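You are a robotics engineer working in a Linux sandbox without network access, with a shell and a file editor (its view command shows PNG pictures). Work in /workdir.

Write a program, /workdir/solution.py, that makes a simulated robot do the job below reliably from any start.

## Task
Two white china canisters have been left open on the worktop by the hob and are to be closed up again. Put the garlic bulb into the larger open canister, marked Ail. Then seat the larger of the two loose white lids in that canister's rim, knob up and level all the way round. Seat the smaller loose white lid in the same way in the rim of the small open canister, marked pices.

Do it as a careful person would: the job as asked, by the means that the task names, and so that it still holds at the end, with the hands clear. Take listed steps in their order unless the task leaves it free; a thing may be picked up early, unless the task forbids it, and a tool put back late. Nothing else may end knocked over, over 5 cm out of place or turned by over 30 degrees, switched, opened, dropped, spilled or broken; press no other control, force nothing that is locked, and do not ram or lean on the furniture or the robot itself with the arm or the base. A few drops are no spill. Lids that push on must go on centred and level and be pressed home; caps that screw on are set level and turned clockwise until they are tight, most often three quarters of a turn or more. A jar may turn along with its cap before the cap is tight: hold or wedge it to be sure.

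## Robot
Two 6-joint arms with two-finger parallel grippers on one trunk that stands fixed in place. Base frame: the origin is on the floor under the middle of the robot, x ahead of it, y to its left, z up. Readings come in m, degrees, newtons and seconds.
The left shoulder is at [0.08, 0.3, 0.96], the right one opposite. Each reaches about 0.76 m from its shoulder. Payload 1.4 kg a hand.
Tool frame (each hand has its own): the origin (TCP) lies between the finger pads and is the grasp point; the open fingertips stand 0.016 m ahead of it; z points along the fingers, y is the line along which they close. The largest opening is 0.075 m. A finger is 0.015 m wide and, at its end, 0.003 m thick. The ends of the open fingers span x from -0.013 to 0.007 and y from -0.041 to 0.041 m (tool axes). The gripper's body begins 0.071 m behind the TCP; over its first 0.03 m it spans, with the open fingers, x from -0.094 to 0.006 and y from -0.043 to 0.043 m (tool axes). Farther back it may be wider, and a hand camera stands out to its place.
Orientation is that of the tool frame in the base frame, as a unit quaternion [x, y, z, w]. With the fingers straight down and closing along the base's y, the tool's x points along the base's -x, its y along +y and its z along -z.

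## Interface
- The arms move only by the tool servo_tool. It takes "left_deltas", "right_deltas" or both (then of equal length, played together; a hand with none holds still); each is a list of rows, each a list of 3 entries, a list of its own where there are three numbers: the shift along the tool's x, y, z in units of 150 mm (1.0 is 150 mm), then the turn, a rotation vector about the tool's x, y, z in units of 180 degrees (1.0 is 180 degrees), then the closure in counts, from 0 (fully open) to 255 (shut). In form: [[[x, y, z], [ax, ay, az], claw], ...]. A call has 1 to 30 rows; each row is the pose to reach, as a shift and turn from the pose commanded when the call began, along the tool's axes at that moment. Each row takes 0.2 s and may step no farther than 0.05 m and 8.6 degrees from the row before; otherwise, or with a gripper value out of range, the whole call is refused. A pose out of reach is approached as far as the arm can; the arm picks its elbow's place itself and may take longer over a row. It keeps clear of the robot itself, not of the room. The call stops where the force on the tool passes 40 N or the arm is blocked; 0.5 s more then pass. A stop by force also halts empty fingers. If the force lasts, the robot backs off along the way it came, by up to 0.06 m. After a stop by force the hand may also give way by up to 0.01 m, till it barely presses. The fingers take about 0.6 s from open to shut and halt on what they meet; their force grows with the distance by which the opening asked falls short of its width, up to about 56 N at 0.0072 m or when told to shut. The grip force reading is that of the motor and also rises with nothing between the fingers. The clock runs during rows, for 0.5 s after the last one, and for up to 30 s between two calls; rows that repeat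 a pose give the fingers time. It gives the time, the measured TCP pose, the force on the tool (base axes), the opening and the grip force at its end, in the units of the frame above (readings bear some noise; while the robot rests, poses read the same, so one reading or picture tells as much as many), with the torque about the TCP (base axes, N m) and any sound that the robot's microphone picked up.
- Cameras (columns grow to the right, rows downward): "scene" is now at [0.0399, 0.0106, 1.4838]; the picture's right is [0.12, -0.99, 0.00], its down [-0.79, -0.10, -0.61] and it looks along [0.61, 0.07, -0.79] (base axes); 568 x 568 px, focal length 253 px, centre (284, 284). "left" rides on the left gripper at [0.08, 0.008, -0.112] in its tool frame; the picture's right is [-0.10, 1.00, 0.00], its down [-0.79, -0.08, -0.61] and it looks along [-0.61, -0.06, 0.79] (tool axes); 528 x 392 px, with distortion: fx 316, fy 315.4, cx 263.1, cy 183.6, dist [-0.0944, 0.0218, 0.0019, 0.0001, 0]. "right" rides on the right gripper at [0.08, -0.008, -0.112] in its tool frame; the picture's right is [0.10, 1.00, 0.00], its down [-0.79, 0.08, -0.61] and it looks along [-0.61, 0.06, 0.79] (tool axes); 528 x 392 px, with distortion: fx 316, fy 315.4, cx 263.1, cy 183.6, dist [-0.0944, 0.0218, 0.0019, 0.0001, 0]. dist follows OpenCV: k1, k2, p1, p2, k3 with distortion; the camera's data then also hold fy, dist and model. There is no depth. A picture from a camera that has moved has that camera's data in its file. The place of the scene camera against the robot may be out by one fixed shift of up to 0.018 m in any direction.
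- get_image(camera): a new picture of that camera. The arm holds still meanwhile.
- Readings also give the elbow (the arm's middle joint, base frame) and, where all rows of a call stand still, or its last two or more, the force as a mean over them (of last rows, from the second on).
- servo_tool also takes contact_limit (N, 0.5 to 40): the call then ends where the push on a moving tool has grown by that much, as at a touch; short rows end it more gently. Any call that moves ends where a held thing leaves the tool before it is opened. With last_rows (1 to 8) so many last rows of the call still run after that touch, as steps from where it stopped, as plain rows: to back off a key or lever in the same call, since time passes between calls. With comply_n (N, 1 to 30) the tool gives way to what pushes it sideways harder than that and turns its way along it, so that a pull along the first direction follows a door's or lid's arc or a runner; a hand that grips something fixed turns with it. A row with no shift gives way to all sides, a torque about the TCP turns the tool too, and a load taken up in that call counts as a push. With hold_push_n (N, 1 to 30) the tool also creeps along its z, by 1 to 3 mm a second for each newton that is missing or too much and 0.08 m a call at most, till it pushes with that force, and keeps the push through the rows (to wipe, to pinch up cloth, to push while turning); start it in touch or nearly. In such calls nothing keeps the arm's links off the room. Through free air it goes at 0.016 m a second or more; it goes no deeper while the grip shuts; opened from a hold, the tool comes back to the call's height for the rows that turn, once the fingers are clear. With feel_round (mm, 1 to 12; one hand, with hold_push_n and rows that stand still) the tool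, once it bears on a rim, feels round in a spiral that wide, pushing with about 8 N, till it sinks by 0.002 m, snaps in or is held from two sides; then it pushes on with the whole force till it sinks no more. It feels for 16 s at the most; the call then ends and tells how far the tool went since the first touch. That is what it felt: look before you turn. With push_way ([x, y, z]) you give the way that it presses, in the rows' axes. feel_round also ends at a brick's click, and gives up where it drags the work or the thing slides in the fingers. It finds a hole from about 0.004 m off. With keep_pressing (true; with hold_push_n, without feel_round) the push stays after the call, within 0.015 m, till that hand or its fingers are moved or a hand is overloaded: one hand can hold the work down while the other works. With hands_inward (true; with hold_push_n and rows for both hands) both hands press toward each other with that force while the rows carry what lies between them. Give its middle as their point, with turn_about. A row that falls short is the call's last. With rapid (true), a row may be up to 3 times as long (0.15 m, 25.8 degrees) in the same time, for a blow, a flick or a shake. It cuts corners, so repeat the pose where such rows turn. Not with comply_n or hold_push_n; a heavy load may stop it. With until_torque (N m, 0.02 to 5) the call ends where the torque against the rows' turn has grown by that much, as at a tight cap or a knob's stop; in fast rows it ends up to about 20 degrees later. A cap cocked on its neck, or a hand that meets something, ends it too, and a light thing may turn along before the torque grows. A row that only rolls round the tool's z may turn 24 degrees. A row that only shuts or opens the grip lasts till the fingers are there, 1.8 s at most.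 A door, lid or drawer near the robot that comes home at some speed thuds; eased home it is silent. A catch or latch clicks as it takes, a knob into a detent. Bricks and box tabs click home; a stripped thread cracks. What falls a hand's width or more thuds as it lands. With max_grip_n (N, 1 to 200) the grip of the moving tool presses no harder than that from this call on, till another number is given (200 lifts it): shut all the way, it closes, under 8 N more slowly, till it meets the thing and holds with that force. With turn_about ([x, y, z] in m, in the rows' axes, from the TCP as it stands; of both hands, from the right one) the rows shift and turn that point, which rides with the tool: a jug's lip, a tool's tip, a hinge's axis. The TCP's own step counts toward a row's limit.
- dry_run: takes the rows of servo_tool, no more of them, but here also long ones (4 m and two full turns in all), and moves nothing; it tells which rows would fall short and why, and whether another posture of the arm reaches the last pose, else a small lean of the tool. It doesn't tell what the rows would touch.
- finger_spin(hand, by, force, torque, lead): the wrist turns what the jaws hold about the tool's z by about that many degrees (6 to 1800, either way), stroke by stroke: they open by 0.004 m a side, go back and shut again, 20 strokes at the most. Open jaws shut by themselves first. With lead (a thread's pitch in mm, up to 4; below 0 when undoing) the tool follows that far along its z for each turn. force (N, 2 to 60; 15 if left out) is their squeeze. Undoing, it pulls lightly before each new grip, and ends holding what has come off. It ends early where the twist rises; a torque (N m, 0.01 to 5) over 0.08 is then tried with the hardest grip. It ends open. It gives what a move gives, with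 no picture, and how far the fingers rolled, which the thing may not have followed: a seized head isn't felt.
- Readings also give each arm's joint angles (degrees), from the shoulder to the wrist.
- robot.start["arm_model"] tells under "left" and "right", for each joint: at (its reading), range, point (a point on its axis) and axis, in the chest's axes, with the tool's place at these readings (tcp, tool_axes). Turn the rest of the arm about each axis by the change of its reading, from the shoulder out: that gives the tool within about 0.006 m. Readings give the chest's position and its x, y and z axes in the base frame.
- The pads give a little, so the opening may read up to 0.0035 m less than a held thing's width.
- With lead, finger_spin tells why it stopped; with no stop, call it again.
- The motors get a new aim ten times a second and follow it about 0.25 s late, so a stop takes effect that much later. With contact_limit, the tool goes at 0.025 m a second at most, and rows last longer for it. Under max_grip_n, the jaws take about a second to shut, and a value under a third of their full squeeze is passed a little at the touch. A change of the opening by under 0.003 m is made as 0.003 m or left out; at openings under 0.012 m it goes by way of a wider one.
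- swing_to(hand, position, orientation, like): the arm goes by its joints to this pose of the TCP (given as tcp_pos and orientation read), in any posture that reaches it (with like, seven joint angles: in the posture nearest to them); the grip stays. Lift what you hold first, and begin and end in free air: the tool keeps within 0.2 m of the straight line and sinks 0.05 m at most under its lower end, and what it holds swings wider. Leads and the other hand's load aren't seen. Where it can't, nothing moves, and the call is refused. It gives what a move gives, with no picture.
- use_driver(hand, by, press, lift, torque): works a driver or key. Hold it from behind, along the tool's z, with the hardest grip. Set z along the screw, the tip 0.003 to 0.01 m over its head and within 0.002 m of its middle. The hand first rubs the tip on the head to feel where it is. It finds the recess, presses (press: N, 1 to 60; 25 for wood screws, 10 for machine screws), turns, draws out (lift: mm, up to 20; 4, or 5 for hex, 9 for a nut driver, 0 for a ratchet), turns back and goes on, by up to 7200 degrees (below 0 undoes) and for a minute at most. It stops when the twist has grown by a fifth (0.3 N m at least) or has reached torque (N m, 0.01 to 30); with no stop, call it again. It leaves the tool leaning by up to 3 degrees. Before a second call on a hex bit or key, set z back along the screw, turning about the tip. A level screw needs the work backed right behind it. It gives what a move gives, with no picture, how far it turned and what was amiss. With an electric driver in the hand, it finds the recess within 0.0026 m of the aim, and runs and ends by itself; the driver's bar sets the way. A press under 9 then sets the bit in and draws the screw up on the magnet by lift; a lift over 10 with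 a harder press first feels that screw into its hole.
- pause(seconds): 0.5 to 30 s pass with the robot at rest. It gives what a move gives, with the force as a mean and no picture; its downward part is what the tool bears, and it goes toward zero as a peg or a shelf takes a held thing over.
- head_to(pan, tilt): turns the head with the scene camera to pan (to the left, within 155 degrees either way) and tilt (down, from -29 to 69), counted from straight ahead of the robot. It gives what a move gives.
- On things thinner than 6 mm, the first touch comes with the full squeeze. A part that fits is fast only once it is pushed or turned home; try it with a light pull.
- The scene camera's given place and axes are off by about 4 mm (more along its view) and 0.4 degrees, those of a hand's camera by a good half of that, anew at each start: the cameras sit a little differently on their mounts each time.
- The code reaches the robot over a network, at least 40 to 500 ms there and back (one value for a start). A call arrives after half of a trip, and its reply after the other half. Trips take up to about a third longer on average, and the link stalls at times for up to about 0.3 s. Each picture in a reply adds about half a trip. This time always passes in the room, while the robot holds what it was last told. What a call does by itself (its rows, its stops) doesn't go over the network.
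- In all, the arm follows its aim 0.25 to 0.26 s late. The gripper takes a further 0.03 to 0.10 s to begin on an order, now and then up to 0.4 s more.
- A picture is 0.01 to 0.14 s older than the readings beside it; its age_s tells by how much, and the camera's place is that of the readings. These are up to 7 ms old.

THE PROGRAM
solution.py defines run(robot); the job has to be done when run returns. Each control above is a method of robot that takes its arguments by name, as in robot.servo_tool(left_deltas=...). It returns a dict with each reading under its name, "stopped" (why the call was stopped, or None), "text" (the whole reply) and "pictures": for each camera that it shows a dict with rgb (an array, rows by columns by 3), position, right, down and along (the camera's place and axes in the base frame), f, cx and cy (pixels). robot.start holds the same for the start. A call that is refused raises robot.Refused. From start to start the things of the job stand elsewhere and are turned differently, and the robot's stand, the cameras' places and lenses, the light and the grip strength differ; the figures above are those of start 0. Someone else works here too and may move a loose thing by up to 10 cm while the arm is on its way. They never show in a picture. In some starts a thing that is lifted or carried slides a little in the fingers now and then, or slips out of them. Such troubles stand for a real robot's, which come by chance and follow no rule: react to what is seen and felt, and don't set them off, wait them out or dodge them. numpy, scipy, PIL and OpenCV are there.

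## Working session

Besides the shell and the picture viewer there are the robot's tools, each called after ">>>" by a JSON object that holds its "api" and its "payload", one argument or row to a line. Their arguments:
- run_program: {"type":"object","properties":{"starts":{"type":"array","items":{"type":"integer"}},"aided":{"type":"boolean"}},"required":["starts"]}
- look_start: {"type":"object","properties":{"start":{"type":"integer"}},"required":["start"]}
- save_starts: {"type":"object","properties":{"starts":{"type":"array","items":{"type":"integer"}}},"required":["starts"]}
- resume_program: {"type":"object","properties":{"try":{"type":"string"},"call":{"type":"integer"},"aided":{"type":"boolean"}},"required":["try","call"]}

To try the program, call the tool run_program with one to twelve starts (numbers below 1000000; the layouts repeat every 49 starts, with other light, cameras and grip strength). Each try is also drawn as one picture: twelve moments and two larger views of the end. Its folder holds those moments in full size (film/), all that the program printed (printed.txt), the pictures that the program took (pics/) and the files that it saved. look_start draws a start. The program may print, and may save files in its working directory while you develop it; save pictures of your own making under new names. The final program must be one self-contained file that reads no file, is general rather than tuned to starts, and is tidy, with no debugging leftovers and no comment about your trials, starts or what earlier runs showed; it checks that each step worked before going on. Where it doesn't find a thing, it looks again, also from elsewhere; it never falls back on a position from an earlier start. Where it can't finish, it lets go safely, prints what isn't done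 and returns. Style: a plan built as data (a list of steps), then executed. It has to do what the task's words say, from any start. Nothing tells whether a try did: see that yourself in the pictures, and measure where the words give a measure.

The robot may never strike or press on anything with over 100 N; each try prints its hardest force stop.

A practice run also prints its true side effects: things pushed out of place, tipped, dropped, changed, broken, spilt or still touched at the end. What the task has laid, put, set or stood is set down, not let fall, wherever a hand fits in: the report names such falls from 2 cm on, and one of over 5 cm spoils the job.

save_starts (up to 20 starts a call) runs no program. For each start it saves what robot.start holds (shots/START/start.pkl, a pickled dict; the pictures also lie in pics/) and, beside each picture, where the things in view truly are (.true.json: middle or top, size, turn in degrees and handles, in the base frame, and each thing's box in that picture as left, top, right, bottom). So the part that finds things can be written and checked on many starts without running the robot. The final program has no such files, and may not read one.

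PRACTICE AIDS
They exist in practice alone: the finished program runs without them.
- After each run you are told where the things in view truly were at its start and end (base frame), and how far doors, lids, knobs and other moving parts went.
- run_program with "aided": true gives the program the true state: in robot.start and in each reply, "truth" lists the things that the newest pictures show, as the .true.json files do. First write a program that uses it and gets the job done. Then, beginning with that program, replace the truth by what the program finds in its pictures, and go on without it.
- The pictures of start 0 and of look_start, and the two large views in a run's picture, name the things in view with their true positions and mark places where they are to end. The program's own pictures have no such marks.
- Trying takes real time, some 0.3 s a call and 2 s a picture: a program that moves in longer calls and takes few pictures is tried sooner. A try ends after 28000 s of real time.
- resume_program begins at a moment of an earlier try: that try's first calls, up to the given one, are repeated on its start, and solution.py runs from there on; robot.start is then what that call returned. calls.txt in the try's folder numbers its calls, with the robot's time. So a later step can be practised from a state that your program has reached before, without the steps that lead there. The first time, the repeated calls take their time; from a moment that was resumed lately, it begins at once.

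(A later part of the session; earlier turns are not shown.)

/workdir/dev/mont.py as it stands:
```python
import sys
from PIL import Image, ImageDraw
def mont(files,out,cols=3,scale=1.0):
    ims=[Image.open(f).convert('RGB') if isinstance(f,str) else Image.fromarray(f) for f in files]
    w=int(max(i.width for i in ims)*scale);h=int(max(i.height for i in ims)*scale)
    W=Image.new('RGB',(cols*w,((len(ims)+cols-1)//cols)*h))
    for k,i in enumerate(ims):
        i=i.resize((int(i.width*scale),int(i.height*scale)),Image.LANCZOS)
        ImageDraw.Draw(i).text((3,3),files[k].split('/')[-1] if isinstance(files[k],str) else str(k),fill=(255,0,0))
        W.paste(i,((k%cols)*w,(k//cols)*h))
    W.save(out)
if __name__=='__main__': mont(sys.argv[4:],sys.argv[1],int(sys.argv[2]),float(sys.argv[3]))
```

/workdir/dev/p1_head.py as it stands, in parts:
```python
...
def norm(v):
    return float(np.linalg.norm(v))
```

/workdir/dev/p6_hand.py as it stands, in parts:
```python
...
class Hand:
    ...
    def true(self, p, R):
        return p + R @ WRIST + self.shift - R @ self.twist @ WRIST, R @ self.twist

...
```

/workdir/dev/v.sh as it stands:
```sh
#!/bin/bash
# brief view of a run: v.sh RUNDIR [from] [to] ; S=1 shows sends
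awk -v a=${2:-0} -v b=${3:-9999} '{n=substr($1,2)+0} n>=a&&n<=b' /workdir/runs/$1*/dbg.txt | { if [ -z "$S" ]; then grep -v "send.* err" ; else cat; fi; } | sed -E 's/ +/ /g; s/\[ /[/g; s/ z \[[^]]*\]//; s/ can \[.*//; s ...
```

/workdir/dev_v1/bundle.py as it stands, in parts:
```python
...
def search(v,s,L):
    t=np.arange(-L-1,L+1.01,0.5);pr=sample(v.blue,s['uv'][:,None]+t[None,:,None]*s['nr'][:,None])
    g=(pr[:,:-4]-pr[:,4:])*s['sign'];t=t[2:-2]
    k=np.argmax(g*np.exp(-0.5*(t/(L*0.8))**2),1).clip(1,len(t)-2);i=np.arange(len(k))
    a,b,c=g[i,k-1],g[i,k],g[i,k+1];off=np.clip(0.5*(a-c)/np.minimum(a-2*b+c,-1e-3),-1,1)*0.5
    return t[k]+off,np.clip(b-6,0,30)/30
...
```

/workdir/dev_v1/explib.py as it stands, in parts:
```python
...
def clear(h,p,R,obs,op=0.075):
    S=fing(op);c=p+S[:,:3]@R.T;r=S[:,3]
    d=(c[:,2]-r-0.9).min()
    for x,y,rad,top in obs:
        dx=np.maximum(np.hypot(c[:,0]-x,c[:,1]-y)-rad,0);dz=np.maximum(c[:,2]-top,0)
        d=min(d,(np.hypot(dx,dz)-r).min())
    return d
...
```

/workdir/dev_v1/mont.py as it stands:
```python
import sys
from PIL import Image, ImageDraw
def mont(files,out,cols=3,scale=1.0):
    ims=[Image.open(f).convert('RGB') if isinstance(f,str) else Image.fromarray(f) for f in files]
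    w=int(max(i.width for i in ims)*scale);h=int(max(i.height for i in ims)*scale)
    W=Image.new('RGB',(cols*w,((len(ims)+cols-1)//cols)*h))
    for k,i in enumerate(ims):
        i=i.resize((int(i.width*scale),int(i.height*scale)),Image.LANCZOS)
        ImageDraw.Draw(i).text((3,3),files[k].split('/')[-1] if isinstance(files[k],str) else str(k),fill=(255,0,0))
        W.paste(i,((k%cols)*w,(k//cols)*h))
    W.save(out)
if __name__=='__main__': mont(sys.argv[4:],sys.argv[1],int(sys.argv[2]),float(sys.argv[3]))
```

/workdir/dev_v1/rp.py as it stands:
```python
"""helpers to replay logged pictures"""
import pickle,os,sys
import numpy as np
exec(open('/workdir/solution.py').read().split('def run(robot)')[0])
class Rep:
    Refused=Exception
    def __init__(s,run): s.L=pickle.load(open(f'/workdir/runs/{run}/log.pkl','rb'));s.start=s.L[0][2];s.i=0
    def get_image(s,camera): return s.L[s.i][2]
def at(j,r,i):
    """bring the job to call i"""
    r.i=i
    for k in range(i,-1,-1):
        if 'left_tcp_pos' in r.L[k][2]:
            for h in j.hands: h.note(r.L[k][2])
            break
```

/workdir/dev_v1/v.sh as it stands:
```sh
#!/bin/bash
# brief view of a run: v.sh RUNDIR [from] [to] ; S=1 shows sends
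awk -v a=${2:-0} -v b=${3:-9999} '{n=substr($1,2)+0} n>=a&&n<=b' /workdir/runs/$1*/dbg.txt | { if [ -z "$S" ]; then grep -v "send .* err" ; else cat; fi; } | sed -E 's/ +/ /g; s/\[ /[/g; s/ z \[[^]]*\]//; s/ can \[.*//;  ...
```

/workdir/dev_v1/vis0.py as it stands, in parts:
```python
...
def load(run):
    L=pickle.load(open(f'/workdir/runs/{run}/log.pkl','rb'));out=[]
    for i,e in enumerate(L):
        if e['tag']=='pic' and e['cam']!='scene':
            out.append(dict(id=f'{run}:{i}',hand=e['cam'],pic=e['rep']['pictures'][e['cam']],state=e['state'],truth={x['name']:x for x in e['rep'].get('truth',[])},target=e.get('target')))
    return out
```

```bash
cd /workdir; sed -n 20,34p runs/027_start12/calls.txt | cut -c1-400; python3 dev/mont.py /tmp/m.png 2 1 runs/027_start12/d022_left.jpg runs/027_start12/d024_left.jpg runs/027_start12/film/02_74s.png runs/027_start12/film/03_96s.png; cat dev/p2_things.py
```

```text
20 53.9 s get_image
21 58.9 s servo_tool
22 59.1 s get_image
23 62.1 s servo_tool
24 62.3 s get_image
25 65.2 s servo_tool
26 66.3 s servo_tool
27 68.1 s servo_tool
28 74.0 s servo_tool
29 77.6 s servo_tool
30 84.3 s servo_tool
31 84.6 s get_image
32 87.2 s get_image
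33 90.3 s head_to
34 90.5 s get_image
# ---------------------------------------------------------------- the things and their shapes

def lathe(profile, corners, power=3.0):
    """Corner points of a convex body with a rounded-square section; profile is (radius, height) pairs."""
    t = np.arange(corners) * 2 * np.pi / corners
    ring = np.c_[np.cos(t), np.sin(t)]
    ring /= (np.sum(np.abs(ring) ** power, axis=1) ** (1 / power))[:, None]
    return np.concatenate([np.c_[ring * r, np.full(corners, z)] for r, z in profile])


PLUG_DEPTH = 0.006
KNOB_HEIGHT = 0.031


def lid_parts(radius, foot=0.0, power=3.0):
    dome = [(radius, 0.0058), (radius, 0.0098), (0.6 * radius, 0.0163), (0.0072, 0.0198)]
    knob = [(0.0072, 0.0198), (0.011, 0.0318), (0.0046, 0.0366)]
    return [lathe(profile, 20, power) + foot * UP for profile in (dome, knob)]


def barrel(radius, height, power=3.0):
    profile = np.array([(0.852, 0.0), (0.991, 0.18), (1.001, 0.45), (1.002, 0.73), (0.9285, 0.865), (0.844, 1.005)])
    return lathe(profile * (radius, height), 28, power)


class Thing:
    """Convex parts that stand at p (the middle of the foot), turned by R."""

    def __init__(self, name, kind, radius, height, parts, mouth=None, plug=None):
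        self.name, self.kind, self.radius, self.height = name, kind, radius, height
        self.parts, self.mouth, self.plug = parts, mouth, plug
        self.square = name != "salt canister" and kind != "bulb"
        self.p, self.R, self.yaw_doubt = None, np.eye(3), 5.0
        self.match = self.shown = 0.0

    def stand(self, x, y, yaw=0.0):
        self.p, self.R = np.array([x, y, WORKTOP]), rot("z", yaw)

    def at(self, height):
        return self.p + height * self.R[:, 2]

    def bodies(self, eye):
        """The corners of the parts that make the outline from there; a lid's plug shows from below."""
        below = self.plug is not None and (eye - self.p) @ self.R[:, 2] < PLUG_DEPTH + 0.005
        return [self.p + part @ self.R.T for part in self.parts + [self.plug] * int(below)]

    def blocks(self):
        """Upright blocks (radius, top) that hold the thing."""
        return {"lid": [(self.radius, 0.012), (0.6 * self.radius, 0.019), (0.011, self.height)],
                "bulb": [(self.radius, 0.036), (0.008, self.height)]}.get(self.kind, [(self.radius, self.height)])

    def close_with(self, lid):
        self.parts = self.parts + [(lid.p - self.p + part @ lid.R.T) @ self.R for part in lid.parts]
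        self.kind, self.mouth, self.height = "closed", None, self.height + lid.height - PLUG_DEPTH

    @property
    def raised(self):
        return self.p[2] > WORKTOP + 0.03

    @property
    def yaw(self):
        return yaw_of(self.R)

    @property
    def lean(self):
        return math.degrees(math.acos(min(1.0, self.R[2, 2])))


def poses_of(movers):
    return [(mover.p, mover.R) for mover in movers]


def restore(movers, poses):
    for mover, pose in zip(movers, poses):
        mover.p, mover.R = pose


def make_things():
    def canister(name, radius, height):
        mouth = lathe([(0.82 * radius - 0.0025, 1.005 * height)], 28)
        return Thing(name, "canister", radius, height, [barrel(radius, height)], mouth)

    def lid(name, radius):
        plug = lathe([(0.68 * radius, 0.0), (0.68 * radius, PLUG_DEPTH)], 20)
        return Thing(name, "lid", radius, 0.037, lid_parts(radius), plug=plug)

    bulb = [(0.017, 0.0), (0.023, 0.003), (0.027, 0.009), (0.028, 0.015), (0.0255, 0.023), (0.019, 0.03),
            (0.008, 0.036)]
    stem = [(0.005, 0.036), (0.0035, 0.05)]
    things = [canister("large canister", 0.055, 0.11), canister("small canister", 0.038, 0.088),
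              lid("large lid", 0.0484), lid("small lid", 0.0333),
              Thing("garlic", "bulb", 0.028, 0.051, [lathe(bulb, 20, 2.0), lathe(stem, 8, 2.0)]),
              Thing("salt canister", "closed", 0.05, 0.141,
                    [barrel(0.05, 0.11, 2.0)] + lid_parts(0.044, 0.11 - PLUG_DEPTH, 2.0))]
    return {thing.name: thing for thing in things}
```

View /tmp/m.png

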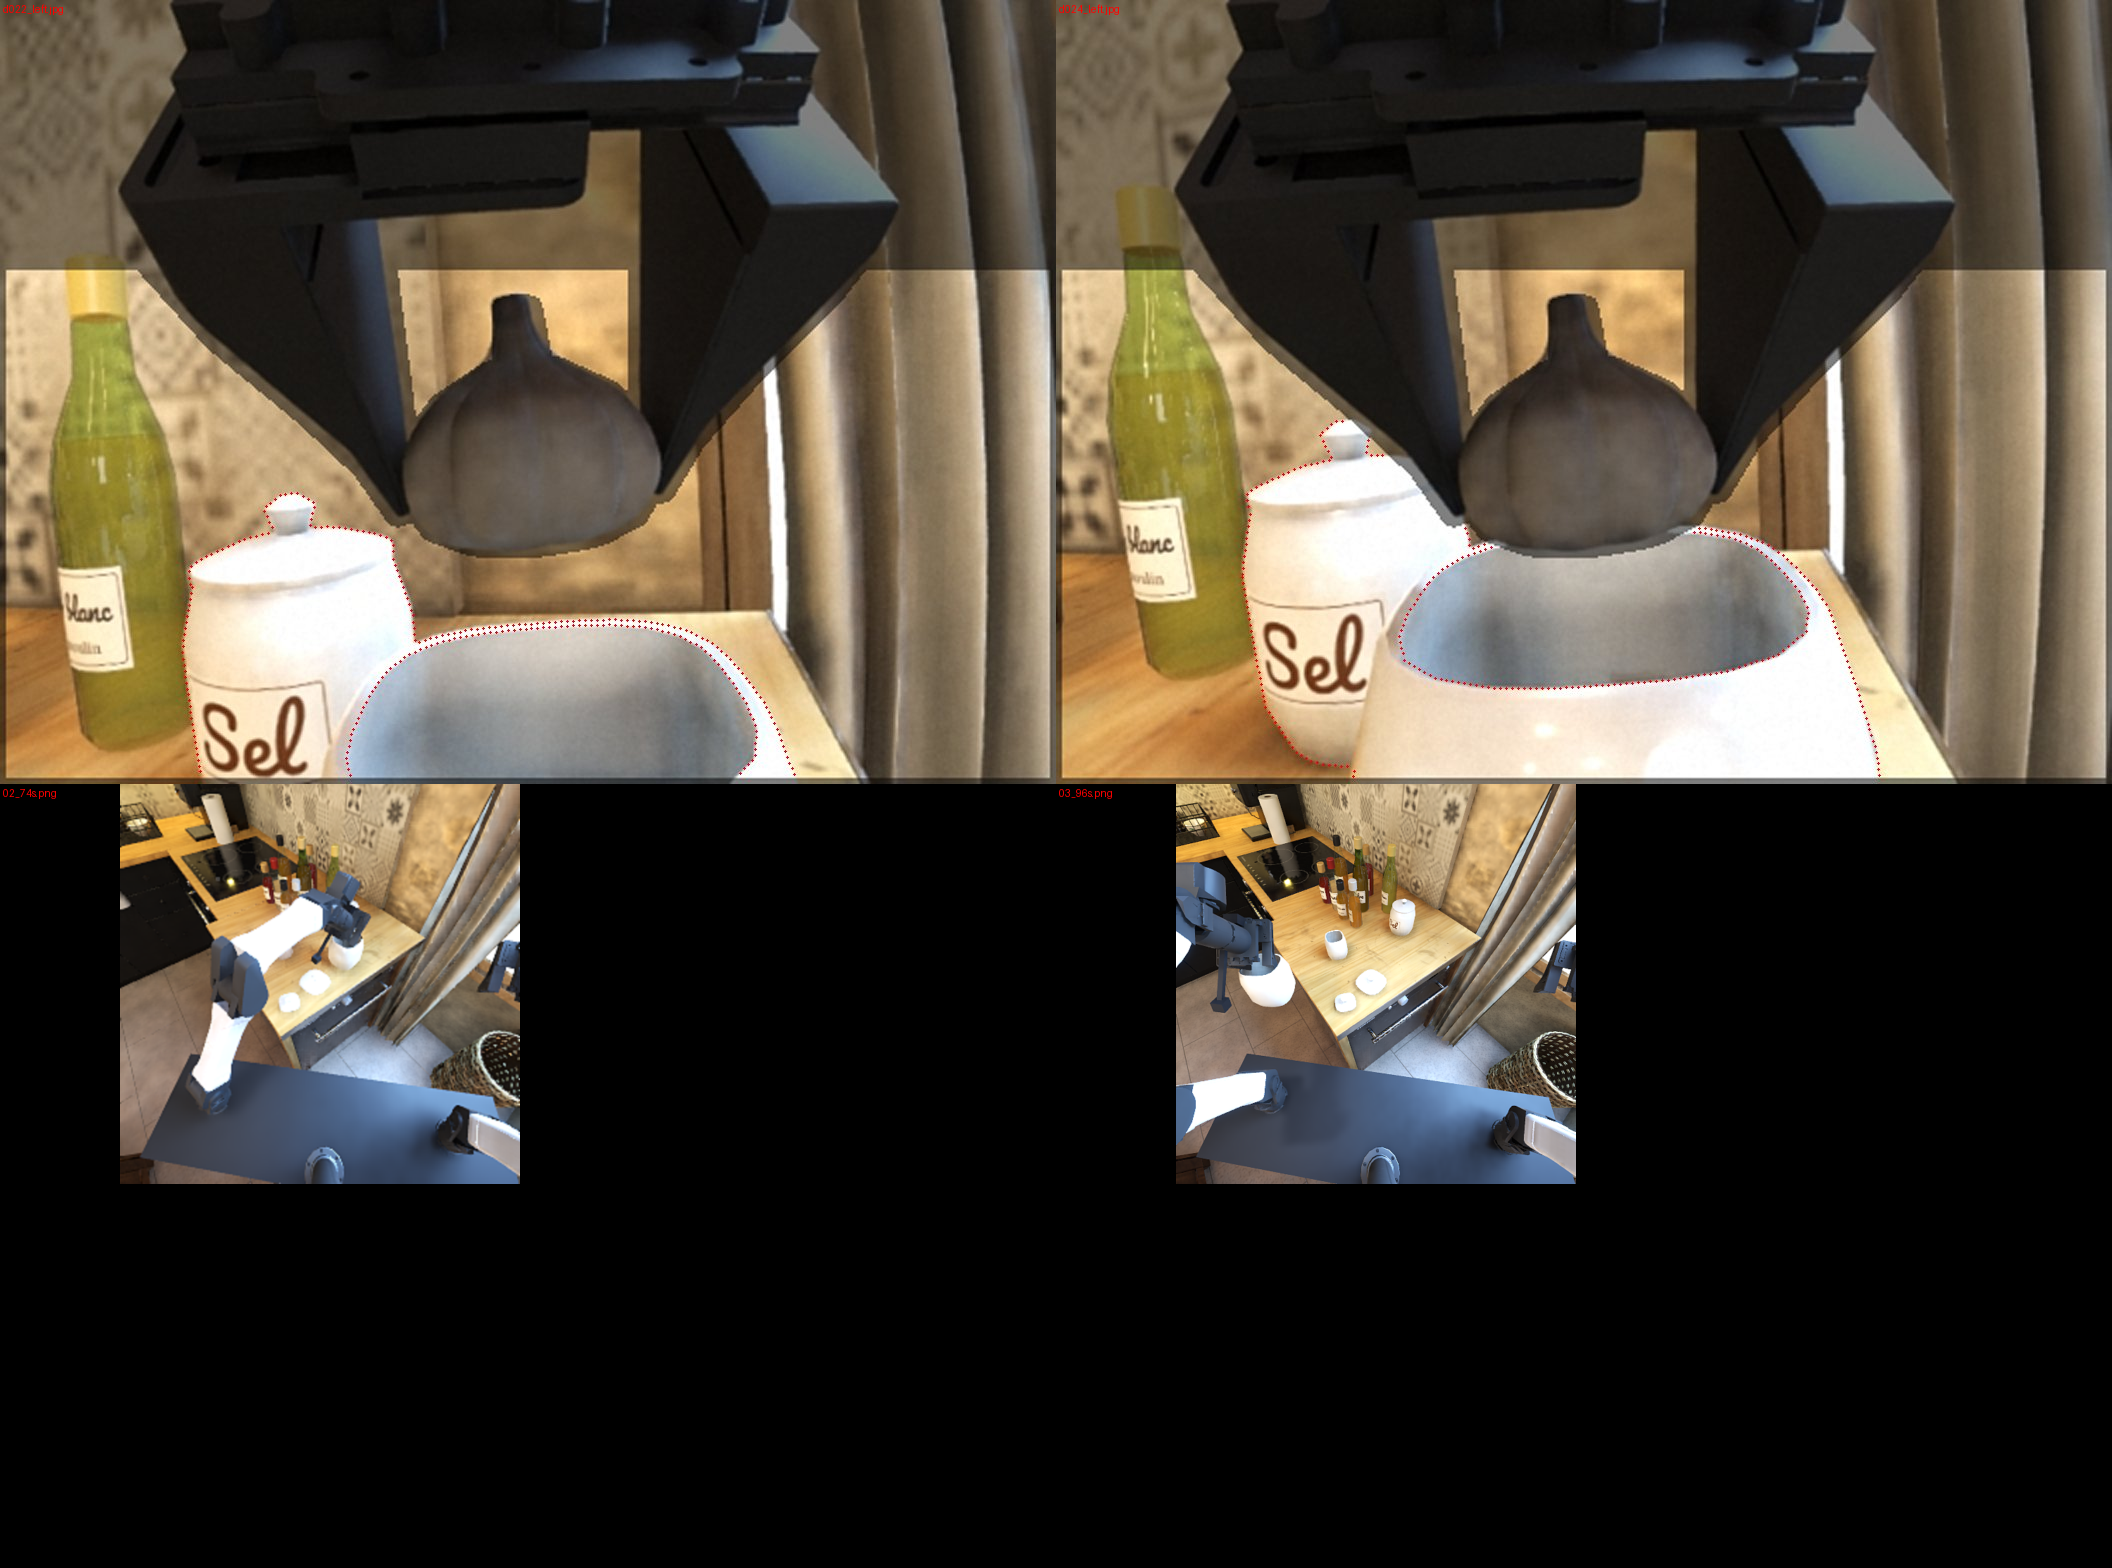

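```bash
cd /workdir; dev/v.sh 027_start7 50 64; dev/v.sh 027_start7 110 125;  dev/v.sh 027_start7 172 190; cat dev/hooks.py
```

```text
[52 143s] look right lc:0.81/0.09 sc:0.95/0.39 sc:0.97/0.44 shift [-8.7 7. -0. ] tilt 56 s17 LOAD 0.87 0.81 grip [0.7 0. 0.6] lean 0.3 yaw 10 TRUE [0.654, -0.118, 1.035] yaw -80 tilt 0
[52 143s] REL est [1.1 -0.5 13. ] lean 0.3 dyaw -0 TRUE [0. -1. 12.5] lean 0 dyaw -1
[58 154s] look right lc:0.92/0.07 sc:0.94/0.50 ll:0.92/0.50 sc:0.95/0.50 shift [-9.4 5.4 0.2] tilt 58 s51 
[58 154s] REL est [-1.7 -1.5 0.4] lean 0.4 dyaw -3 TRUE [-2. -1. -0.5] lean 0 dyaw -5
[60 156s] look right lc:0.91/0.07 sc:0.90/0.96 ll:0.92/0.49 sc:0.98/0.55 shift [-9.6 5.2 0.6] tilt 55 s66 
[60 156s] REL est [-3.8 -1.9 0.7] lean 0.5 dyaw -4 TRUE [-2. -1. -0.5] lean 0 dyaw -5
[60 156s] TROUBLE the large lid isn't seated true
[64 165s] survey lc(646,-114,10)0.87 sc(698,86,53)0.79 ll(642,-116,6)0.98 sl(403,24,11)0.98 sc(785,-193,-0)0.73
[64 165s] PLAN large lid cost 1.4 right grip 2/0 way [11.6 56. ] off bearing -6 off axis 6 None
[113 295s] look right lc:0.95/0.07 sc:0.79/0.40 sc:0.91/0.32 shift [-9.9 4.9 -3.5] tilt 58 s11 LOAD 0.90 0.91 grip [11.7 -0. 10.1] lean 13.1 yaw 11 TRUE [0.65, -0.118, 1.048] yaw -79 tilt 12
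[113 295s] REL est [-1. 0.3 24.2] lean 13.1 dyaw -0 TRUE [-4. -1. 25.5] lean 12 dyaw 0
[119 310s] look right sc:0.76/0.69 ll:0.93/0.51 sc:0.92/0.42 shift [-9.8 5.1 -2.2] tilt 59 s40 
[119 310s] REL est [-1.6 -1. -1. ] lean 0.6 dyaw -0 TRUE [-5. -2. -0.5] lean 0 dyaw -1
[121 312s] look right lc:0.95/0.11 sc:0.94/0.73 ll:0.91/0.53 sc:0.87/0.67 shift [-10.9 4.3 -0.9] tilt 55 s57 
[121 312s] REL est [-5.1 -1.4 -0.5] lean 0.4 dyaw -1 TRUE [-5. -2. -0.5] lean 0 dyaw -1
[121 312s] TROUBLE the large lid isn't seated true
[125 320s] survey lc(646,-115,11)0.87 sc(698,86,53)0.79 ll(641,-117,10)0.90 sl(403,24,11)0.98 sc(786,-194,0)0.73
[125 320s] PLAN large lid cost 1.4 right grip 2/0 way [17.5 56. ] off bearing 0 off axis 7 None
[175 429s] look left sc:0.75/0.36 sc:0.70/0.61 shift [10.7 11. -11.9] tilt 62 s14 LOAD 0.75 0.73 grip [2.1 0. 4.6] lean 8.1 yaw 51 TRUE [0.704, 0.084, 1.019] yaw -38 tilt 8
[175 429s] REL est [-4. 0.7 18.3] lean 8.1 dyaw -2 TRUE [-2. 0. 18.5] lean 8 dyaw -3
[179 435s] look left sc:0.76/0.30 sc:0.71/0.64 shift [10.6 11.3 -12.6] tilt 61 s13 LOAD 0.77 0.73 grip [2. -0. 4.8] lean 6.9 yaw 51 TRUE [0.702, 0.085, 1.016] yaw -38 tilt 7
[179 435s] REL est [-5.8 1.6 15.4] lean 6.9 dyaw -2 TRUE [-4. 1. 15.5] lean 7 dyaw -3
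[183 440s] look left sc:0.72/0.25 sc:0.72/0.61 shift [10.5 11.2 -12. ] tilt 61 s13 LOAD 0.77 0.74 grip [1.9 -0. 5. ] lean 7.5 yaw 51 TRUE [0.706, 0.084, 1.013] yaw -38 tilt 7
[183 440s] REL est [-1.9 0.8 11.9] lean 7.5 dyaw -2 TRUE [0. 0. 12.5] lean 7 dyaw -3
[187 446s] look left sc:0.65/0.38 sc:0.69/0.62 shift [10.7 11.6 -13.1] tilt 61 s12 LOAD 0.77 0.73 grip [1.9 0. 4.8] lean 6.7 yaw 52 TRUE [0.703, 0.085, 1.017] yaw -38 tilt 7
[187 446s] REL est [-4.7 1.3 16.5] lean 6.7 dyaw -1 TRUE [-3. 1. 16.5] lean 7 dyaw -3

def _hook(cls,name,after=None,before=None):
    f=getattr(cls,name)
    def g(self,*a,**k):
        if before: before(self,*a,**k)
        r=f(self,*a,**k)
        if after: after(self,r,*a,**k)
        return r
    setattr(cls,name,g)
def _pic(h,v): h.lastview=v
_hook(Hand,'picture',_pic)
def _sent(h,r,orders,**k):
    q,_,sp=solve_arm(h.side,*orders[-1])
    G.say('  send',h.side,len(orders),(r or '')[:70],' err ','spare %.0f q4 %.0f'%(sp*1000,q[3]),'F',h.force,'op %.1f'%(h.opening*1000),k or '')
_hook(Hand,'send',_sent)
def _fol(h,r,path,*a,**k):
    if len(path)>1: G.say('  send-miss',h.side,'err',(h.read[0]-path[-1][0])*1000)
_hook(Hand,'follow',_fol)
def tilt_of(R): return math.degrees(math.acos(-R[2,2]))
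def _look(j,seen,h,*a):
    G.say('look',h.side,' '.join('%s%s:%.2f/%.2f'%(t.name[0]+t.name.split()[-1][0],'' if t in seen else '?',t.match,t.shown) for t in j.standing() if t.shown>0.05),'shift',h.shift*1000,'twist',np.degrees(turn_of(h.twist)),'tilt %.0f s%.0f'%(tilt_of(h.pose[1]),solve_arm(h.side,*h.read)[2]*1000),
      '' if h.load is None else 'LOAD %.2f %.2f grip %s lean %.1f yaw %.0f'%(h.load.match,h.load.shown,1000*(h.load_pose[0]+h.load_pose[1]@[0,0,h.grip.height]),h.load.lean,h.load.yaw)+(' TRUE '+G.tr(h.load.name) if G.truth else ''))
    for a,b in (('large lid','large canister'),('small lid','small canister')):
        l,c=j.things[a],j.things[b]
        if l.p is not None and c.p is not None and norm((l.p-c.p)[:2])<.03:
            t=''
            if G.truth:
                x,y=G.truth[NAMES[a]],G.truth[NAMES[b]];t='TRUE %s lean %d dyaw %d can %s'%((np.array(x['centre'])-y['centre']-(0,0,c.height/2+.0125))*1000,x['tilt'],wrap(x['yaw']-y['yaw'],90),y['centre'])
            G.say('    REL est',(l.at(.0185)-c.at(c.height+.0125))*1000,'lean %.1f dyaw %.0f'%(l.lean,wrap(l.yaw-c.yaw,90)),t)
    G.draw(h.lastview,list(j.things.values()),h.side)
_hook(Job,'fit_view',_look)
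def _survey(j,r,*a,**k):
    G.say('survey',' '.join('%s(%.0f,%.0f,%.0f)%.2f'%(t.name[0]+t.name.split()[-1][0],t.p[0]*1000,t.p[1]*1000,t.yaw,getattr(t,'merit',0)) for t in j.things.values() if t.p is not None))
_hook(Job,'survey',_survey)
def spy(robot):
    global G
    G=Spy(robot);return G
def _plan(j,r,t,c): t=r.thing;G.say('PLAN',t.name,'cost %.1f'%r.cost,r.hand.side,'grip %.0f/%d'%(r.grip.spot[2]*1000,r.grip.roll),'way',r.way,'off bearing %.0f'%(r.way[0]-bearing(r.hand.side,t.p)),'off axis %.0f'%wrap(r.way[0]-t.yaw,90),r.spot and (r.spot[0]*100,r.spot[1]))
_hook(Job,'plan_fetch',_plan)
_hook(Job,'way_to_put',lambda j,r,h,*a,**k:G.say('PUT',np.array(r),'tilt now %.0f'%tilt_of(h.pose[1])))
_init=Trouble.__init__
def _tr(s,*a): _init(s,*a);G.say('TROUBLE',*a)
Trouble.__init__=_tr
_run=run
def run(robot):
    try: _run(spy(robot))
    finally: G.save()
```

```bash
cd /workdir; cat > /tmp/fin.py <<'E'
import sys,re,glob,numpy as np
for d in sorted(sum([glob.glob('/workdir/runs/%s*'%a) for a in sys.argv[1:]],[])):
    L=[re.sub(r' +',' ',l).replace('[ ','[') for l in open(d+'/dbg.txt')]
    seq=[];side=None;load=False;name=None
    def flush():
        if len(seq)>=3 and not seq[-1][0] :
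            held=[s for s in seq if s[0]]; free=[s for s in seq if not s[0]]
            if held:
                h=held[-1]
                print(d.split('/')[-1][:11].ljust(11),name[:5],'s%2d'%h[4],'held lean %4.1f est %5.1f %4.1f true %5.1f %4.1f |'%(h[3],*h[1][:2],*h[2][:2]),' '.join('%5.1f %4.1f;'%(*f[1][:2],) for f in free[-2:]),'TRUE %5.1f %4.1f'%(*free[-1][2][:2],))
        seq.clear()
    for l in L:
        if ' look ' in l: side=l.split(' look ')[1].split()[0];load='LOAD' in l;sp=int(re.search(r' s(-?\d+)',l).group(1))
        if 'PLAN' in l or 'TROUBLE' in l:
            flush()
            if 'PLAN' in l: name=l.split('PLAN ')[1]
        m=re.search(r'REL est \[(.*?)\] lean (\S+) .*TRUE \[(.*?)\].* can \[(.*?)\]',l)
        if m:
            e=np.array(m.group(1).split(),float);t=np.array(m.group(3).split(),float);c=np.array(m.group(4).split(','),float)
            a=c[:2]-[0.08,0.3 if side=='left' else -0.3];a/=np.linalg.norm(a);M=np.array([a,[-a[1],a[0]]])
            if (c[2]>0.95)==name.startswith('large'): seq.append((load,M@e[:2],M@t[:2],float(m.group(2)),sp))
    flush()
E
python3 /tmp/fin.py 025 026 027
```

```text
026_start0  large s26 held lean  0.3 est  -0.6  0.2 true   0.0  0.0 |   0.0  0.1;  -0.9 -0.2; TRUE   0.0  0.0
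026_start0  small s27 held lean  0.5 est   0.3  0.5 true   1.9  0.6 |   2.4  0.2;   3.0  0.3; TRUE   4.1  0.2
026_start1  large s14 held lean 17.9 est  -3.1  1.2 true  -4.5 -0.1 |   0.3  0.4;  -1.1 -1.2; TRUE  -0.4 -0.9
026_start1  small s57 held lean  0.1 est   0.9 -0.1 true   3.1 -0.5 |   1.4  0.4;   1.2  0.7; TRUE   3.0  0.5
026_start3  large s19 held lean  2.9 est   0.4  0.9 true  -1.3 -0.4 |  -0.2  0.3;  -2.4 -0.3; TRUE  -2.7 -0.9
026_start3  small s20 held lean  0.7 est   1.0  1.8 true   1.8  2.2 |   2.5  1.3;   2.3  1.2; TRUE   2.9  1.3
026_start4  large s11 held lean  3.4 est   0.2  0.0 true   0.0  0.0 |   0.0 -0.2;  -0.4 -0.1; TRUE   0.0  0.0
026_start4  small s29 held lean  0.2 est   0.8  1.0 true   1.9  0.7 |  -0.1  1.0;   0.4  1.1; TRUE   2.8  1.1
026_start6  large s 8 held lean  0.3 est   1.0 -1.8 true   2.6 -2.5 |   2.5 -2.0;   2.7 -1.7; TRUE   3.7 -1.7
026_start6  small s17 held lean 13.7 est  -2.9  0.5 true  -1.3  0.6 |   0.8 -2.0;   0.2 -1.6; TRUE   3.9 -1.7
026_start7  large s18 held lean  0.4 est   0.4 -0.7 true  -1.6 -1.6 |  -1.1 -1.3;  -2.6 -1.4; TRUE  -2.5 -1.3
026_start7  small s22 held lean  6.2 est  -1.9 -0.0 true   0.0  0.0 |  -1.4  1.2;  -1.6  0.9; TRUE   2.8  1.0
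026_start9  large s18 held lean  0.4 est  -0.3  0.4 true   0.0  0.0 |   0.1  0.7;   0.3  0.7; TRUE   0.0  0.0
026_start9  small s20 held lean  0.5 est  -0.1  0.7 true   1.8  0.8 |   0.5  0.9;   0.5  1.0; TRUE   0.5  1.3
027_start10 large s20 held lean  2.6 est  -1.0 -0.6 true  -2.5 -1.2 |  -0.1 -0.6;  -2.2 -0.6; TRUE  -1.3 -0.6
027_start10 small s27 held lean  0.2 est   1.7  1.1 true   2.8  1.1 |   1.0  0.3;   0.5 -0.0; TRUE   3.5 -0.8
027_start11 large s15 held lean 13.6 est  -3.4  0.4 true  -3.5  0.7 |   0.5 -0.1;   2.0 -0.3; TRUE  -0.4  0.9
027_start11 small s32 held lean  0.1 est   0.3 -0.1 true   0.0  0.0 |  -0.1  0.7;  -0.5  0.9; TRUE   1.0  0.1
027_start13 large s30 held lean  0.7 est   0.2 -0.3 true  -0.3 -1.0 |  -0.0 -0.4;   0.3 -0.7; TRUE  -0.3 -1.0
027_start13 small s30 held lean  0.1 est  -0.8 -0.3 true   1.3 -0.6 |   1.8  0.2;   3.5 -0.3; TRUE   3.2  0.0
027_start14 large s37 held lean  0.5 est   1.5 -0.9 true   0.9 -0.3 |  -1.1 -0.7;  -1.5 -0.3; TRUE  -0.3 -0.9
027_start14 small s22 held lean  6.7 est  -0.7  0.6 true   0.9  0.4 |  -1.4  0.4;  -3.0  0.8; TRUE   0.9  0.4
027_start16 large s24 held lean  0.2 est  -1.5 -0.3 true  -2.2 -0.6 |  -0.4 -0.4;  -1.1 -0.6; TRUE   0.0  0.0
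027_start16 small s24 held lean  0.2 est   0.7 -0.5 true   1.3 -0.5 |   0.5  0.1;  -0.3  0.3; TRUE   1.3 -0.5
027_start17 large s17 held lean  3.6 est  -0.2 -0.3 true   0.0  0.0 |  -1.7 -0.7;  -2.1 -0.7; TRUE  -1.0  0.3
027_start17 small s17 held lean  3.6 est  -0.8  0.5 true   0.9  0.3 |  -0.1 -0.1;  -0.5 -0.2; TRUE   1.3 -0.6
027_start19 large s13 held lean 18.1 est  -4.3 -1.0 true  -4.6 -1.9 |  -2.6  0.6;  -3.0  0.2; TRUE  -2.2 -0.5
027_start19 small s17 held lean  8.4 est  -1.1 -0.0 true  -1.3 -0.5 |   2.1  0.5;   1.5  0.5; TRUE   2.2  0.0
027_start7  large s17 held lean  0.3 est   0.9 -0.8 true  -0.3 -1.0 |  -2.1 -0.9;  -4.2 -0.7; TRUE  -2.2 -0.3
027_start7  large s11 held lean 13.1 est  -0.9  0.6 true  -4.1  0.3 |  -1.8 -0.5;  -5.3  0.2; TRUE  -5.4 -0.4
027_start7  large s14 held lean  0.5 est   1.2  1.4 true   0.3  1.0 |   0.8 -2.8;   0.5 -2.8; TRUE   0.3 -2.2
027_start7  small s12 held lean  6.7 est  -4.9 -0.3 true  -3.2 -0.0 |   1.4 -0.8;   0.2 -0.8; TRUE   4.4 -0.6
```

```bash
cd /workdir; python3 - <<'E'
import json,glob
for f in sorted(glob.glob('shots/*/pics/*scene.true.json'))[:3]:
    d=json.load(open(f))
    for t in (d if isinstance(d,list) else d.get('things',d)):
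        if any(k in str(t.get('name')) for k in ('lid','canis','garl')): print({k:v for k,v in t.items() if k!='box'})
    print()
E
cat /tmp/rl.py; cat dev/p3_vision.py
```

```text
{'name': 'garlic bulb', 'centre': [0.583, 0.235, 0.926], 'size': [0.056, 0.056, 0.051], 'yaw': -77.0, 'tilt': 0, 'foot_top_z': [0.9, 0.951]}
{'name': 'garlic canister', 'centre': [0.579, -0.145, 0.955], 'size': [0.11, 0.11, 0.11], 'yaw': -61.0, 'tilt': 0, 'foot_top_z': [0.9, 1.01]}
{'name': 'garlic canister lid', 'centre': [0.442, 0.001, 0.918], 'size': [0.097, 0.092, 0.037], 'yaw': -134.0, 'tilt': 0, 'foot_top_z': [0.9, 0.937]}
{'name': 'spice canister lid', 'centre': [0.338, 0.148, 0.918], 'size': [0.067, 0.064, 0.037], 'yaw': 153.0, 'tilt': 0, 'foot_top_z': [0.9, 0.937]}
{'name': 'spice canister', 'centre': [0.648, 0.124, 0.944], 'size': [0.076, 0.076, 0.088], 'yaw': 166.0, 'tilt': 0, 'foot_top_z': [0.9, 0.988]}
{'name': 'salt canister', 'centre': [0.778, -0.141, 0.955], 'size': [0.1, 0.1, 0.11], 'yaw': -135.0, 'tilt': 0, 'foot_top_z': [0.9, 1.01]}
{'name': 'salt canister lid', 'centre': [0.778, -0.141, 1.022], 'size': [0.088, 0.084, 0.037], 'yaw': -135.0, 'tilt': 0, 'foot_top_z': [1.004, 1.041]}

{'name': 'garlic bulb', 'centre': [0.676, 0.372, 0.926], 'size': [0.056, 0.056, 0.051], 'yaw': -85.0, 'tilt': 0, 'foot_top_z': [0.9, 0.951]}
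{'name': 'garlic canister', 'centre': [0.696, -0.003, 0.955], 'size': [0.11, 0.11, 0.11], 'yaw': 82.0, 'tilt': 0, 'foot_top_z': [0.9, 1.01]}
{'name': 'garlic canister lid', 'centre': [0.552, -0.069, 0.918], 'size': [0.097, 0.092, 0.037], 'yaw': 35.0, 'tilt': 0, 'foot_top_z': [0.9, 0.937]}
{'name': 'spice canister lid', 'centre': [0.334, 0.114, 0.918], 'size': [0.067, 0.064, 0.037], 'yaw': 69.0, 'tilt': 0, 'foot_top_z': [0.9, 0.937]}
{'name': 'spice canister', 'centre': [0.556, 0.221, 0.944], 'size': [0.076, 0.076, 0.088], 'yaw': -26.0, 'tilt': 0, 'foot_top_z': [0.9, 0.988]}

{'name': 'garlic bulb', 'centre': [0.677, 0.211, 0.926], 'size': [0.056, 0.056, 0.051], 'yaw': 172.0, 'tilt': 0, 'foot_top_z': [0.9, 0.951]}
{'name': 'garlic canister', 'centre': [0.658, -0.1, 0.955], 'size': [0.11, 0.11, 0.11], 'yaw': -72.0, 'tilt': 0, 'foot_top_z': [0.9, 1.01]}
{'name': 'garlic canister lid', 'centre': [0.518, -0.048, 0.918], 'size': [0.097, 0.092, 0.037], 'yaw': -45.0, 'tilt': 0, 'foot_top_z': [0.9, 0.937]}
{'name': 'spice canister lid', 'centre': [0.453, 0.022, 0.918], 'size': [0.067, 0.064, 0.037], 'yaw': 47.0, 'tilt': 0, 'foot_top_z': [0.9, 0.937]}
{'name': 'spice canister', 'centre': [0.61, 0.091, 0.944], 'size': [0.076, 0.076, 0.088], 'yaw': 168.0, 'tilt': 0, 'foot_top_z': [0.9, 0.988]}
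{'name': 'salt canister', 'centre': [0.822, -0.168, 0.955], 'size': [0.1, 0.1, 0.11], 'yaw': -135.0, 'tilt': 0, 'foot_top_z': [0.9, 1.01]}

exec(open('/workdir/dev/rp.py').read())
import time;exec(open('/workdir/dev/dbg.py').read());exec(open('/workdir/dev/hooks.py').read().split('_run=run')[0])
run,upto=sys.argv[1],int(sys.argv[2]);force=float(sys.argv[3]) if len(sys.argv)>3 else 0
os.makedirs('/tmp/rl',exist_ok=True);os.chdir('/tmp/rl');os.system('rm -f d*.jpg')
r=Rep(run);spy(r);j=Job(r)
if force:
    old=Hand.doubt.fget;Hand.doubt=property(lambda s:max(force,old(s)))
G.out=sys.stdout
for i,(n,k,rep) in enumerate(r.L[:upto+1]):
    G.log=r.L[:i+1];G.see(rep)
    if n=='get_image':
        at(j,r,i)
        if k['camera']=='scene': j.survey()
        else:
            h=j.hands[k['camera']=='right'];t=time.time();j.look(h);g=j.things['garlic'];p,R=h.pose
            print('     garlic',g.p*1000,'in tool',1000*R.T@(g.at(.022)-p),'tcp z %.1f'%(p[2]*1000-900),'%.1fs'%(time.time()-t))
# ---------------------------------------------------------------- pictures and outlines

def sample(image, uv):
    uv = np.asarray(uv, np.float32)
    flat = uv.reshape(-1, 2)
    padded = np.zeros((len(flat) // 256 + 1, 256, 2), np.float32)
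    padded.reshape(-1, 2)[:len(flat)] = flat
    out = cv2.remap(image, padded, None, cv2.INTER_LINEAR, borderMode=cv2.BORDER_REPLICATE)
    return out.reshape((-1,) + image.shape[2:])[:len(flat)].reshape(uv.shape[:-1] + image.shape[2:])


class View:
    """A picture with its camera's place p and axes R."""

    def __init__(self, picture):
        self.rgb = np.asarray(picture["rgb"], np.float32)
        self.p = np.array(picture["position"], float)
        u, _, vt = np.linalg.svd(np.array([picture["right"], picture["down"], picture["along"]], float).T)
        self.R = u @ vt
        self.f = np.array([picture["f"], picture.get("fy", picture["f"])], float)
        self.c = np.array([picture["cx"], picture["cy"]], float)
        self.k = np.array(picture.get("dist", np.zeros(5)), float)
        red, green, blue = np.moveaxis(self.rgb, 2, 0)
        white = 0.4 * blue + 130 * np.minimum(blue / 70, 1) * np.minimum((blue + 4) / (np.maximum(red, green) + 12), 1)
        self.fine = cv2.GaussianBlur(np.dstack([self.rgb, white]), (0, 0), 0.7)
        self.soft = cv2.GaussianBlur(white, (0, 0), 1.5)
        self.pale = cv2.GaussianBlur((blue + 10) / (self.rgb.max(2) + 20), (0, 0), 0.7)
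        red, green, blue = np.moveaxis(cv2.GaussianBlur(self.rgb, (0, 0), 0.8), 2, 0)
        self.wood = ((red > 90) & (blue < 0.8 * red) & (green > 0.55 * red) & (green < 1.03 * red)).astype(np.float32)
        self.open = np.zeros_like(red)
        self.open[3:-3, 3:-3] = 1

    def cover(self, polygons, margin):
        """Leave these parts of the picture out of all fits."""
        mask = np.zeros(self.open.shape, np.uint8)
        for polygon in polygons:
            cv2.fillPoly(mask, [np.round(polygon).astype(np.int32)], 1)
        self.open = self.open * (1 - cv2.dilate(mask, cv2.getStructuringElement(cv2.MORPH_ELLIPSE, (2 * margin + 1,) * 2)))

    def flat(self, points):
        q = (points - self.p) @ self.R
        return q[..., :2] / np.maximum(q[..., 2:], 0.01)

    def project(self, points):
        n, k = self.flat(points), self.k
        x, y = n[..., 0], n[..., 1]
        r2 = np.minimum(x * x + y * y, 2.5)
        gain = 1 + r2 * (k[0] + r2 * (k[1] + r2 * k[4]))
        return np.stack([x * gain + 2 * k[2] * x * y + k[3] * (r2 + 2 * x * x),
                         y * gain + k[2] * (r2 + 2 * y * y) + 2 * k[3] * x * y], -1) * self.f + self.c

    def faces(self, thing):
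        return any((point - self.p) @ self.R[:, 2] > 0.05 and np.abs(self.flat(point)).max() < 1.3
                   for point in (thing.at(thing.height / 2), thing.at(thing.height)))

    def lines_up(self, thing, canister):
        """Whether a thing is seen right past the top of a canister."""
        sight = (thing.at(thing.height / 2) - self.p) / norm(thing.at(thing.height / 2) - self.p)
        return norm(np.cross(sight, canister.at(canister.height + 0.01) - self.p)) < canister.radius

    def slopes(self, points, normals):
        """Pixels along the normals for each metre that the points move."""
        moved = self.project(points[:, None] + 1e-4 * np.eye(3)) - self.project(points)[:, None]
        return np.sum(moved * normals[:, None], 2) / 1e-4


def contour(view, corners, spacing):
    """Points along a convex body's outline, their outward normals, and the outline in pixels."""
    order = cv2.convexHull((view.flat(corners) * 1000).astype(np.float32), returnPoints=False)[:, 0]
    loop = corners[order]
    polygon = view.project(loop)
    edges = np.roll(polygon, -1, 0) - polygon
    lengths = np.linalg.norm(edges, axis=1) + 1e-9
    ends = np.r_[0, np.cumsum(lengths)]
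    steps = np.arange(spacing / 2, ends[-1], spacing)
    k = np.searchsorted(ends, steps) - 1
    share = ((steps - ends[k]) / lengths[k])[:, None]
    points = loop[k] * (1 - share) + np.roll(loop, -1, 0)[k] * share
    return points, np.c_[edges[k, 1], -edges[k, 0]] / lengths[k, None], polygon


def within(polygon, uv, margin):
    edges = np.roll(polygon, -1, 0) - polygon
    outward = np.c_[edges[:, 1], -edges[:, 0]] / (np.linalg.norm(edges, axis=1)[:, None] + 1e-9)
    return np.max(uv @ outward.T - np.sum(polygon * outward, 1), 1) < margin


def outlines(view, things, others, spacing, masked=True):
    """For each thing its outline points in sight, their normals (from white to less white) and their share."""
    present = [t for t in list(things) + list(others) if view.faces(t)]
    shapes = {t: [contour(view, body, spacing) for body in t.bodies(view.p)] for t in present}
    found = {}
    for thing in (t for t in things if t in shapes):
        pieces, whole = [], 0
        curves = list(shapes[thing])
        if thing.mouth is not None and (view.p - thing.at(thing.height)) @ thing.R[:, 2] > 0.2 * norm(view.p - thing.p):
            curves.append(contour(view, thing.p + thing.mouth @ thing.R.T, spacing))
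        for index, (points, normals, _) in enumerate(curves):
            is_mouth = index == len(shapes[thing])
            uv = view.project(points)
            keep = np.ones(len(uv), bool)
            for k, (_, _, polygon) in enumerate(shapes[thing]):
                if k != index and not is_mouth:
                    keep &= ~within(polygon, uv, 0.5)
            whole += keep.sum()
            if masked:
                keep &= sample(view.open, uv) > 0.9
            for other in present:
                behind = norm(other.p - view.p) > norm(thing.p - view.p) + 0.03
                if other is not thing and not (is_mouth and behind):
                    for _, _, polygon in shapes[other]:
                        keep &= ~within(polygon, uv, 1.0)
            pieces.append((points[keep], -normals[keep] if is_mouth else normals[keep]))
        points, normals = (np.concatenate(x) for x in zip(*pieces))
        if len(points):
            found[thing] = points, normals, len(points) / whole
    return found


def off_white(step):
    """How much a step in colour looks like the edge of something white."""
    return np.maximum(step[..., 3], 0.2 * np.linalg.norm(step[..., :3], axis=-1))


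def seek_edges(image, uv, normals, reach, measure=off_white, faint=4.0, strong=22.0):
    """How far along each normal the image's steepest step lies, and how plain that edge is (0 to 1)."""
    t = np.arange(-reach - 1.5, reach + 1.51, 0.5)
    profile = sample(image, uv[:, None] + t[None, :, None] * normals[:, None])
    fall, t = measure(profile[:, :-4] - profile[:, 4:]), t[2:-2]
    peaks = np.zeros_like(fall)
    peaks[:, 1:-1] = (fall[:, 1:-1] >= fall[:, :-2]) & (fall[:, 1:-1] >= fall[:, 2:])
    merit = peaks * np.sqrt(np.maximum(fall, 0)) * np.exp(-0.5 * (t / reach) ** 2)
    k, i = merit.argmax(1).clip(1, len(t) - 2), np.arange(len(uv))
    a, b, c = fall[i, k - 1], fall[i, k], fall[i, k + 1]
    offset = t[k] + 0.5 * np.clip(0.5 * (a - c) / np.minimum(a - 2 * b + c, -1e-6), -1, 1)
    return offset, np.clip((b - faint) / (strong - faint), 0, 1) * peaks[i, k]


def leeway(shift, lift, lean, spin):
    """How a pose may be off, as columns of shift and turn: metres sideways and upward, degrees of lean and spin."""
    return np.diag(np.r_[shift, shift, lift, np.radians([lean, lean, spin])] + 1e-6)


def rate_outlines(view, things, others, spacing):
    """Note on each thing how much of its outline is in sight, and how much of that lies on an edge."""
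    seen, good, count = outlines(view, things, others, spacing), 0.0, 20
    for thing in things:
        thing.match = thing.shown = 0.0
        if thing in seen:
            points, normals, thing.shown = seen[thing]
            offset, plain = seek_edges(view.fine, view.project(points), normals, 3.0)
            near = 2.5 if thing.kind == "bulb" and spacing > 2 else 1.0
            thing.match = float(np.mean(np.minimum(2 * plain, 1) * np.exp(-0.5 * (offset / near) ** 2)))
            good, count = good + thing.match * len(points), count + len(points)
    return good / count


def fit_outlines(view, free, others=(), camera=None, reaches=(9, 7, 5, 4, 3, 2.5, 2.5), spacing=4):
    """Move the free things ({thing: leeway}) and the camera onto the picture's edges.

    camera, if it may move, is (leeway, the point that it turns about, its expected place and axes).
    Gives the merit of the fit and the doubt that is left about each thing's yaw.
    """
    things = list(free)
    give, pivot, p, R = camera or (leeway(0, 0, 0, 0), view.p, view.p, view.R)
    known = prior = block_diag(*[np.linalg.inv(modes @ modes.T) for modes in [give, *free.values()]])
    total = np.zeros(len(prior))
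    total[:6] = np.r_[view.p + view.R @ R.T @ (pivot - p) - pivot, turn_of(view.R @ R.T)]
    pivot = pivot + total[:3]
    for reach in reaches:
        blocks = []
        for thing, (points, normals, _) in outlines(view, things, others, spacing).items():
            offset, plain = seek_edges(view.fine, view.project(points), normals, reach)
            slope, at = view.slopes(points, normals), 6 + 6 * things.index(thing)
            rows = np.zeros((len(points), len(prior)))
            rows[:, :6] = -np.c_[slope, np.cross(points - pivot, slope)]
            rows[:, at:at + 6] = np.c_[slope, np.cross(points - thing.p, slope)]
            blocks.append((rows, offset, plain * (0.15 if thing.kind == "bulb" else 1.0)))
        if not blocks:
            break
        rows, offset, plain = (np.concatenate(x) for x in zip(*blocks))
        step = np.zeros(len(prior))
        for _ in range(4):
            weight = plain / (1 + ((offset - rows @ step) / (0.3 * reach)) ** 2) / max(1.0, 0.35 * reach) ** 2 / 3
            known = rows.T @ (rows * weight[:, None]) + prior
            step = np.linalg.solve(known, rows.T @ (weight * offset) - prior @ total)
        total += step
        spin = turn(step[3:6])
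        view.p, view.R, pivot = pivot + spin @ (view.p - pivot) + step[:3], spin @ view.R, pivot + step[:3]
        for thing, own in zip(things, step[6:].reshape(-1, 6)):
            thing.p, thing.R = thing.p + own[:3], turn(own[3:]) @ thing.R
    merit = rate_outlines(view, things, others, spacing) - 0.004 * total @ prior @ total
    return merit, dict(zip(things, np.degrees(np.sqrt(np.diag(np.linalg.inv(known))[11::6]))))


def fit_best(view, starts, free, others=(), camera=None):
    """Fit from each start (poses of the camera and the free things) and keep the best fit."""
    movers, fits = [view, *free], []
    for start in starts:
        restore(movers, start)
        fits.append((fit_outlines(view, free, others, camera), poses_of(movers)))
    result, poses = max(fits, key=lambda fit: fit[0][0])
    restore(movers, poses)
    rate_outlines(view, list(free), others, 4)
    return result


def pixel_shifts(across, down):
    return np.stack(np.meshgrid(*[3 * np.arange(-(n // 3), n // 3 + 1) for n in (across, down)]), -1).reshape(-1, 2)


def rate_shifts(view, things, others, shifts):
    """For each shift of the things' outlines in the picture, how well they fall on its edges."""
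    seen = list(outlines(view, things, others, 9, masked=False).values())
    if not seen:
        return np.zeros(len(shifts))
    uv, normals = view.project(np.concatenate([s[0] for s in seen])), np.concatenate([s[1] for s in seen])
    near = np.all(np.abs(uv - view.c) < view.c + 20 + np.abs(shifts).max(0), 1)
    uv, normals = (uv[near] + shifts[:, None]).astype(np.float32), normals[near].astype(np.float32)
    fall = np.clip((sample(view.soft, uv - 2 * normals) - sample(view.soft, uv + 2 * normals)) / 30, 0, 1)
    sight = sample(view.open, uv)
    return np.sum(fall * sight, 1) / (np.sum(sight, 1) + 15)


def camera_starts(view, things, doubt):
    """Starts for a fit: the camera as it is expected, and where a search lays the outlines best on the edges."""
    span = int(12 + 27 * doubt)
    shifts, p, R, hopes = pixel_shifts(span, span), view.p, view.R, []
    axes = rot("z", math.degrees(math.atan2(R[1, 2], R[0, 2])))
    steps = (-1, -0.5, 0, 0.5, 1) if doubt > 0.6 else (-1, 0, 1)
    for step in itertools.product(steps, (-1, 0, 1) if doubt > 0.6 else (0,), steps):
        view.p = p + 0.012 * doubt * axes @ step
        merit = rate_shifts(view, things, (), shifts)
        merit *= np.exp(-0.05 * (np.sum(shifts ** 2, 1) / span ** 2 + np.dot(step, step) / 2))
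        across, down = shifts[merit.argmax()] / view.f
        hopes.append((merit.max(), (view.p, R @ turn([down, -across, 0]))))
    view.p, picked = p, []
    for _, pose in sorted(hopes, key=lambda hope: -hope[0]):
        if all(norm(pose[0] - other[0]) > 0.01 * doubt for other in picked):
            picked.append(pose)
    return [[pose] + poses_of(things) for pose in [(p, R)] + picked[:5 if doubt > 0.3 else 2]]


def thing_starts(view, thing, others, poses, shifts):
    """Starts for a fit: the thing as it is expected, and the best of these poses, shifted in the picture."""
    expected, hopes = (thing.p, thing.R), []
    for thing.p, thing.R in poses:
        merit = rate_shifts(view, [thing], others, shifts)
        depth = (thing.p - view.p) @ view.R[:, 2]
        hopes.append((merit.max(), (thing.p + view.R[:, :2] @ (shifts[merit.argmax()] / view.f) * depth, thing.R)))
    hopes.sort(key=lambda hope: -hope[0])
    return [[(view.p, view.R), pose] for pose in [expected] + [pose for _, pose in hopes[:5]]]
```

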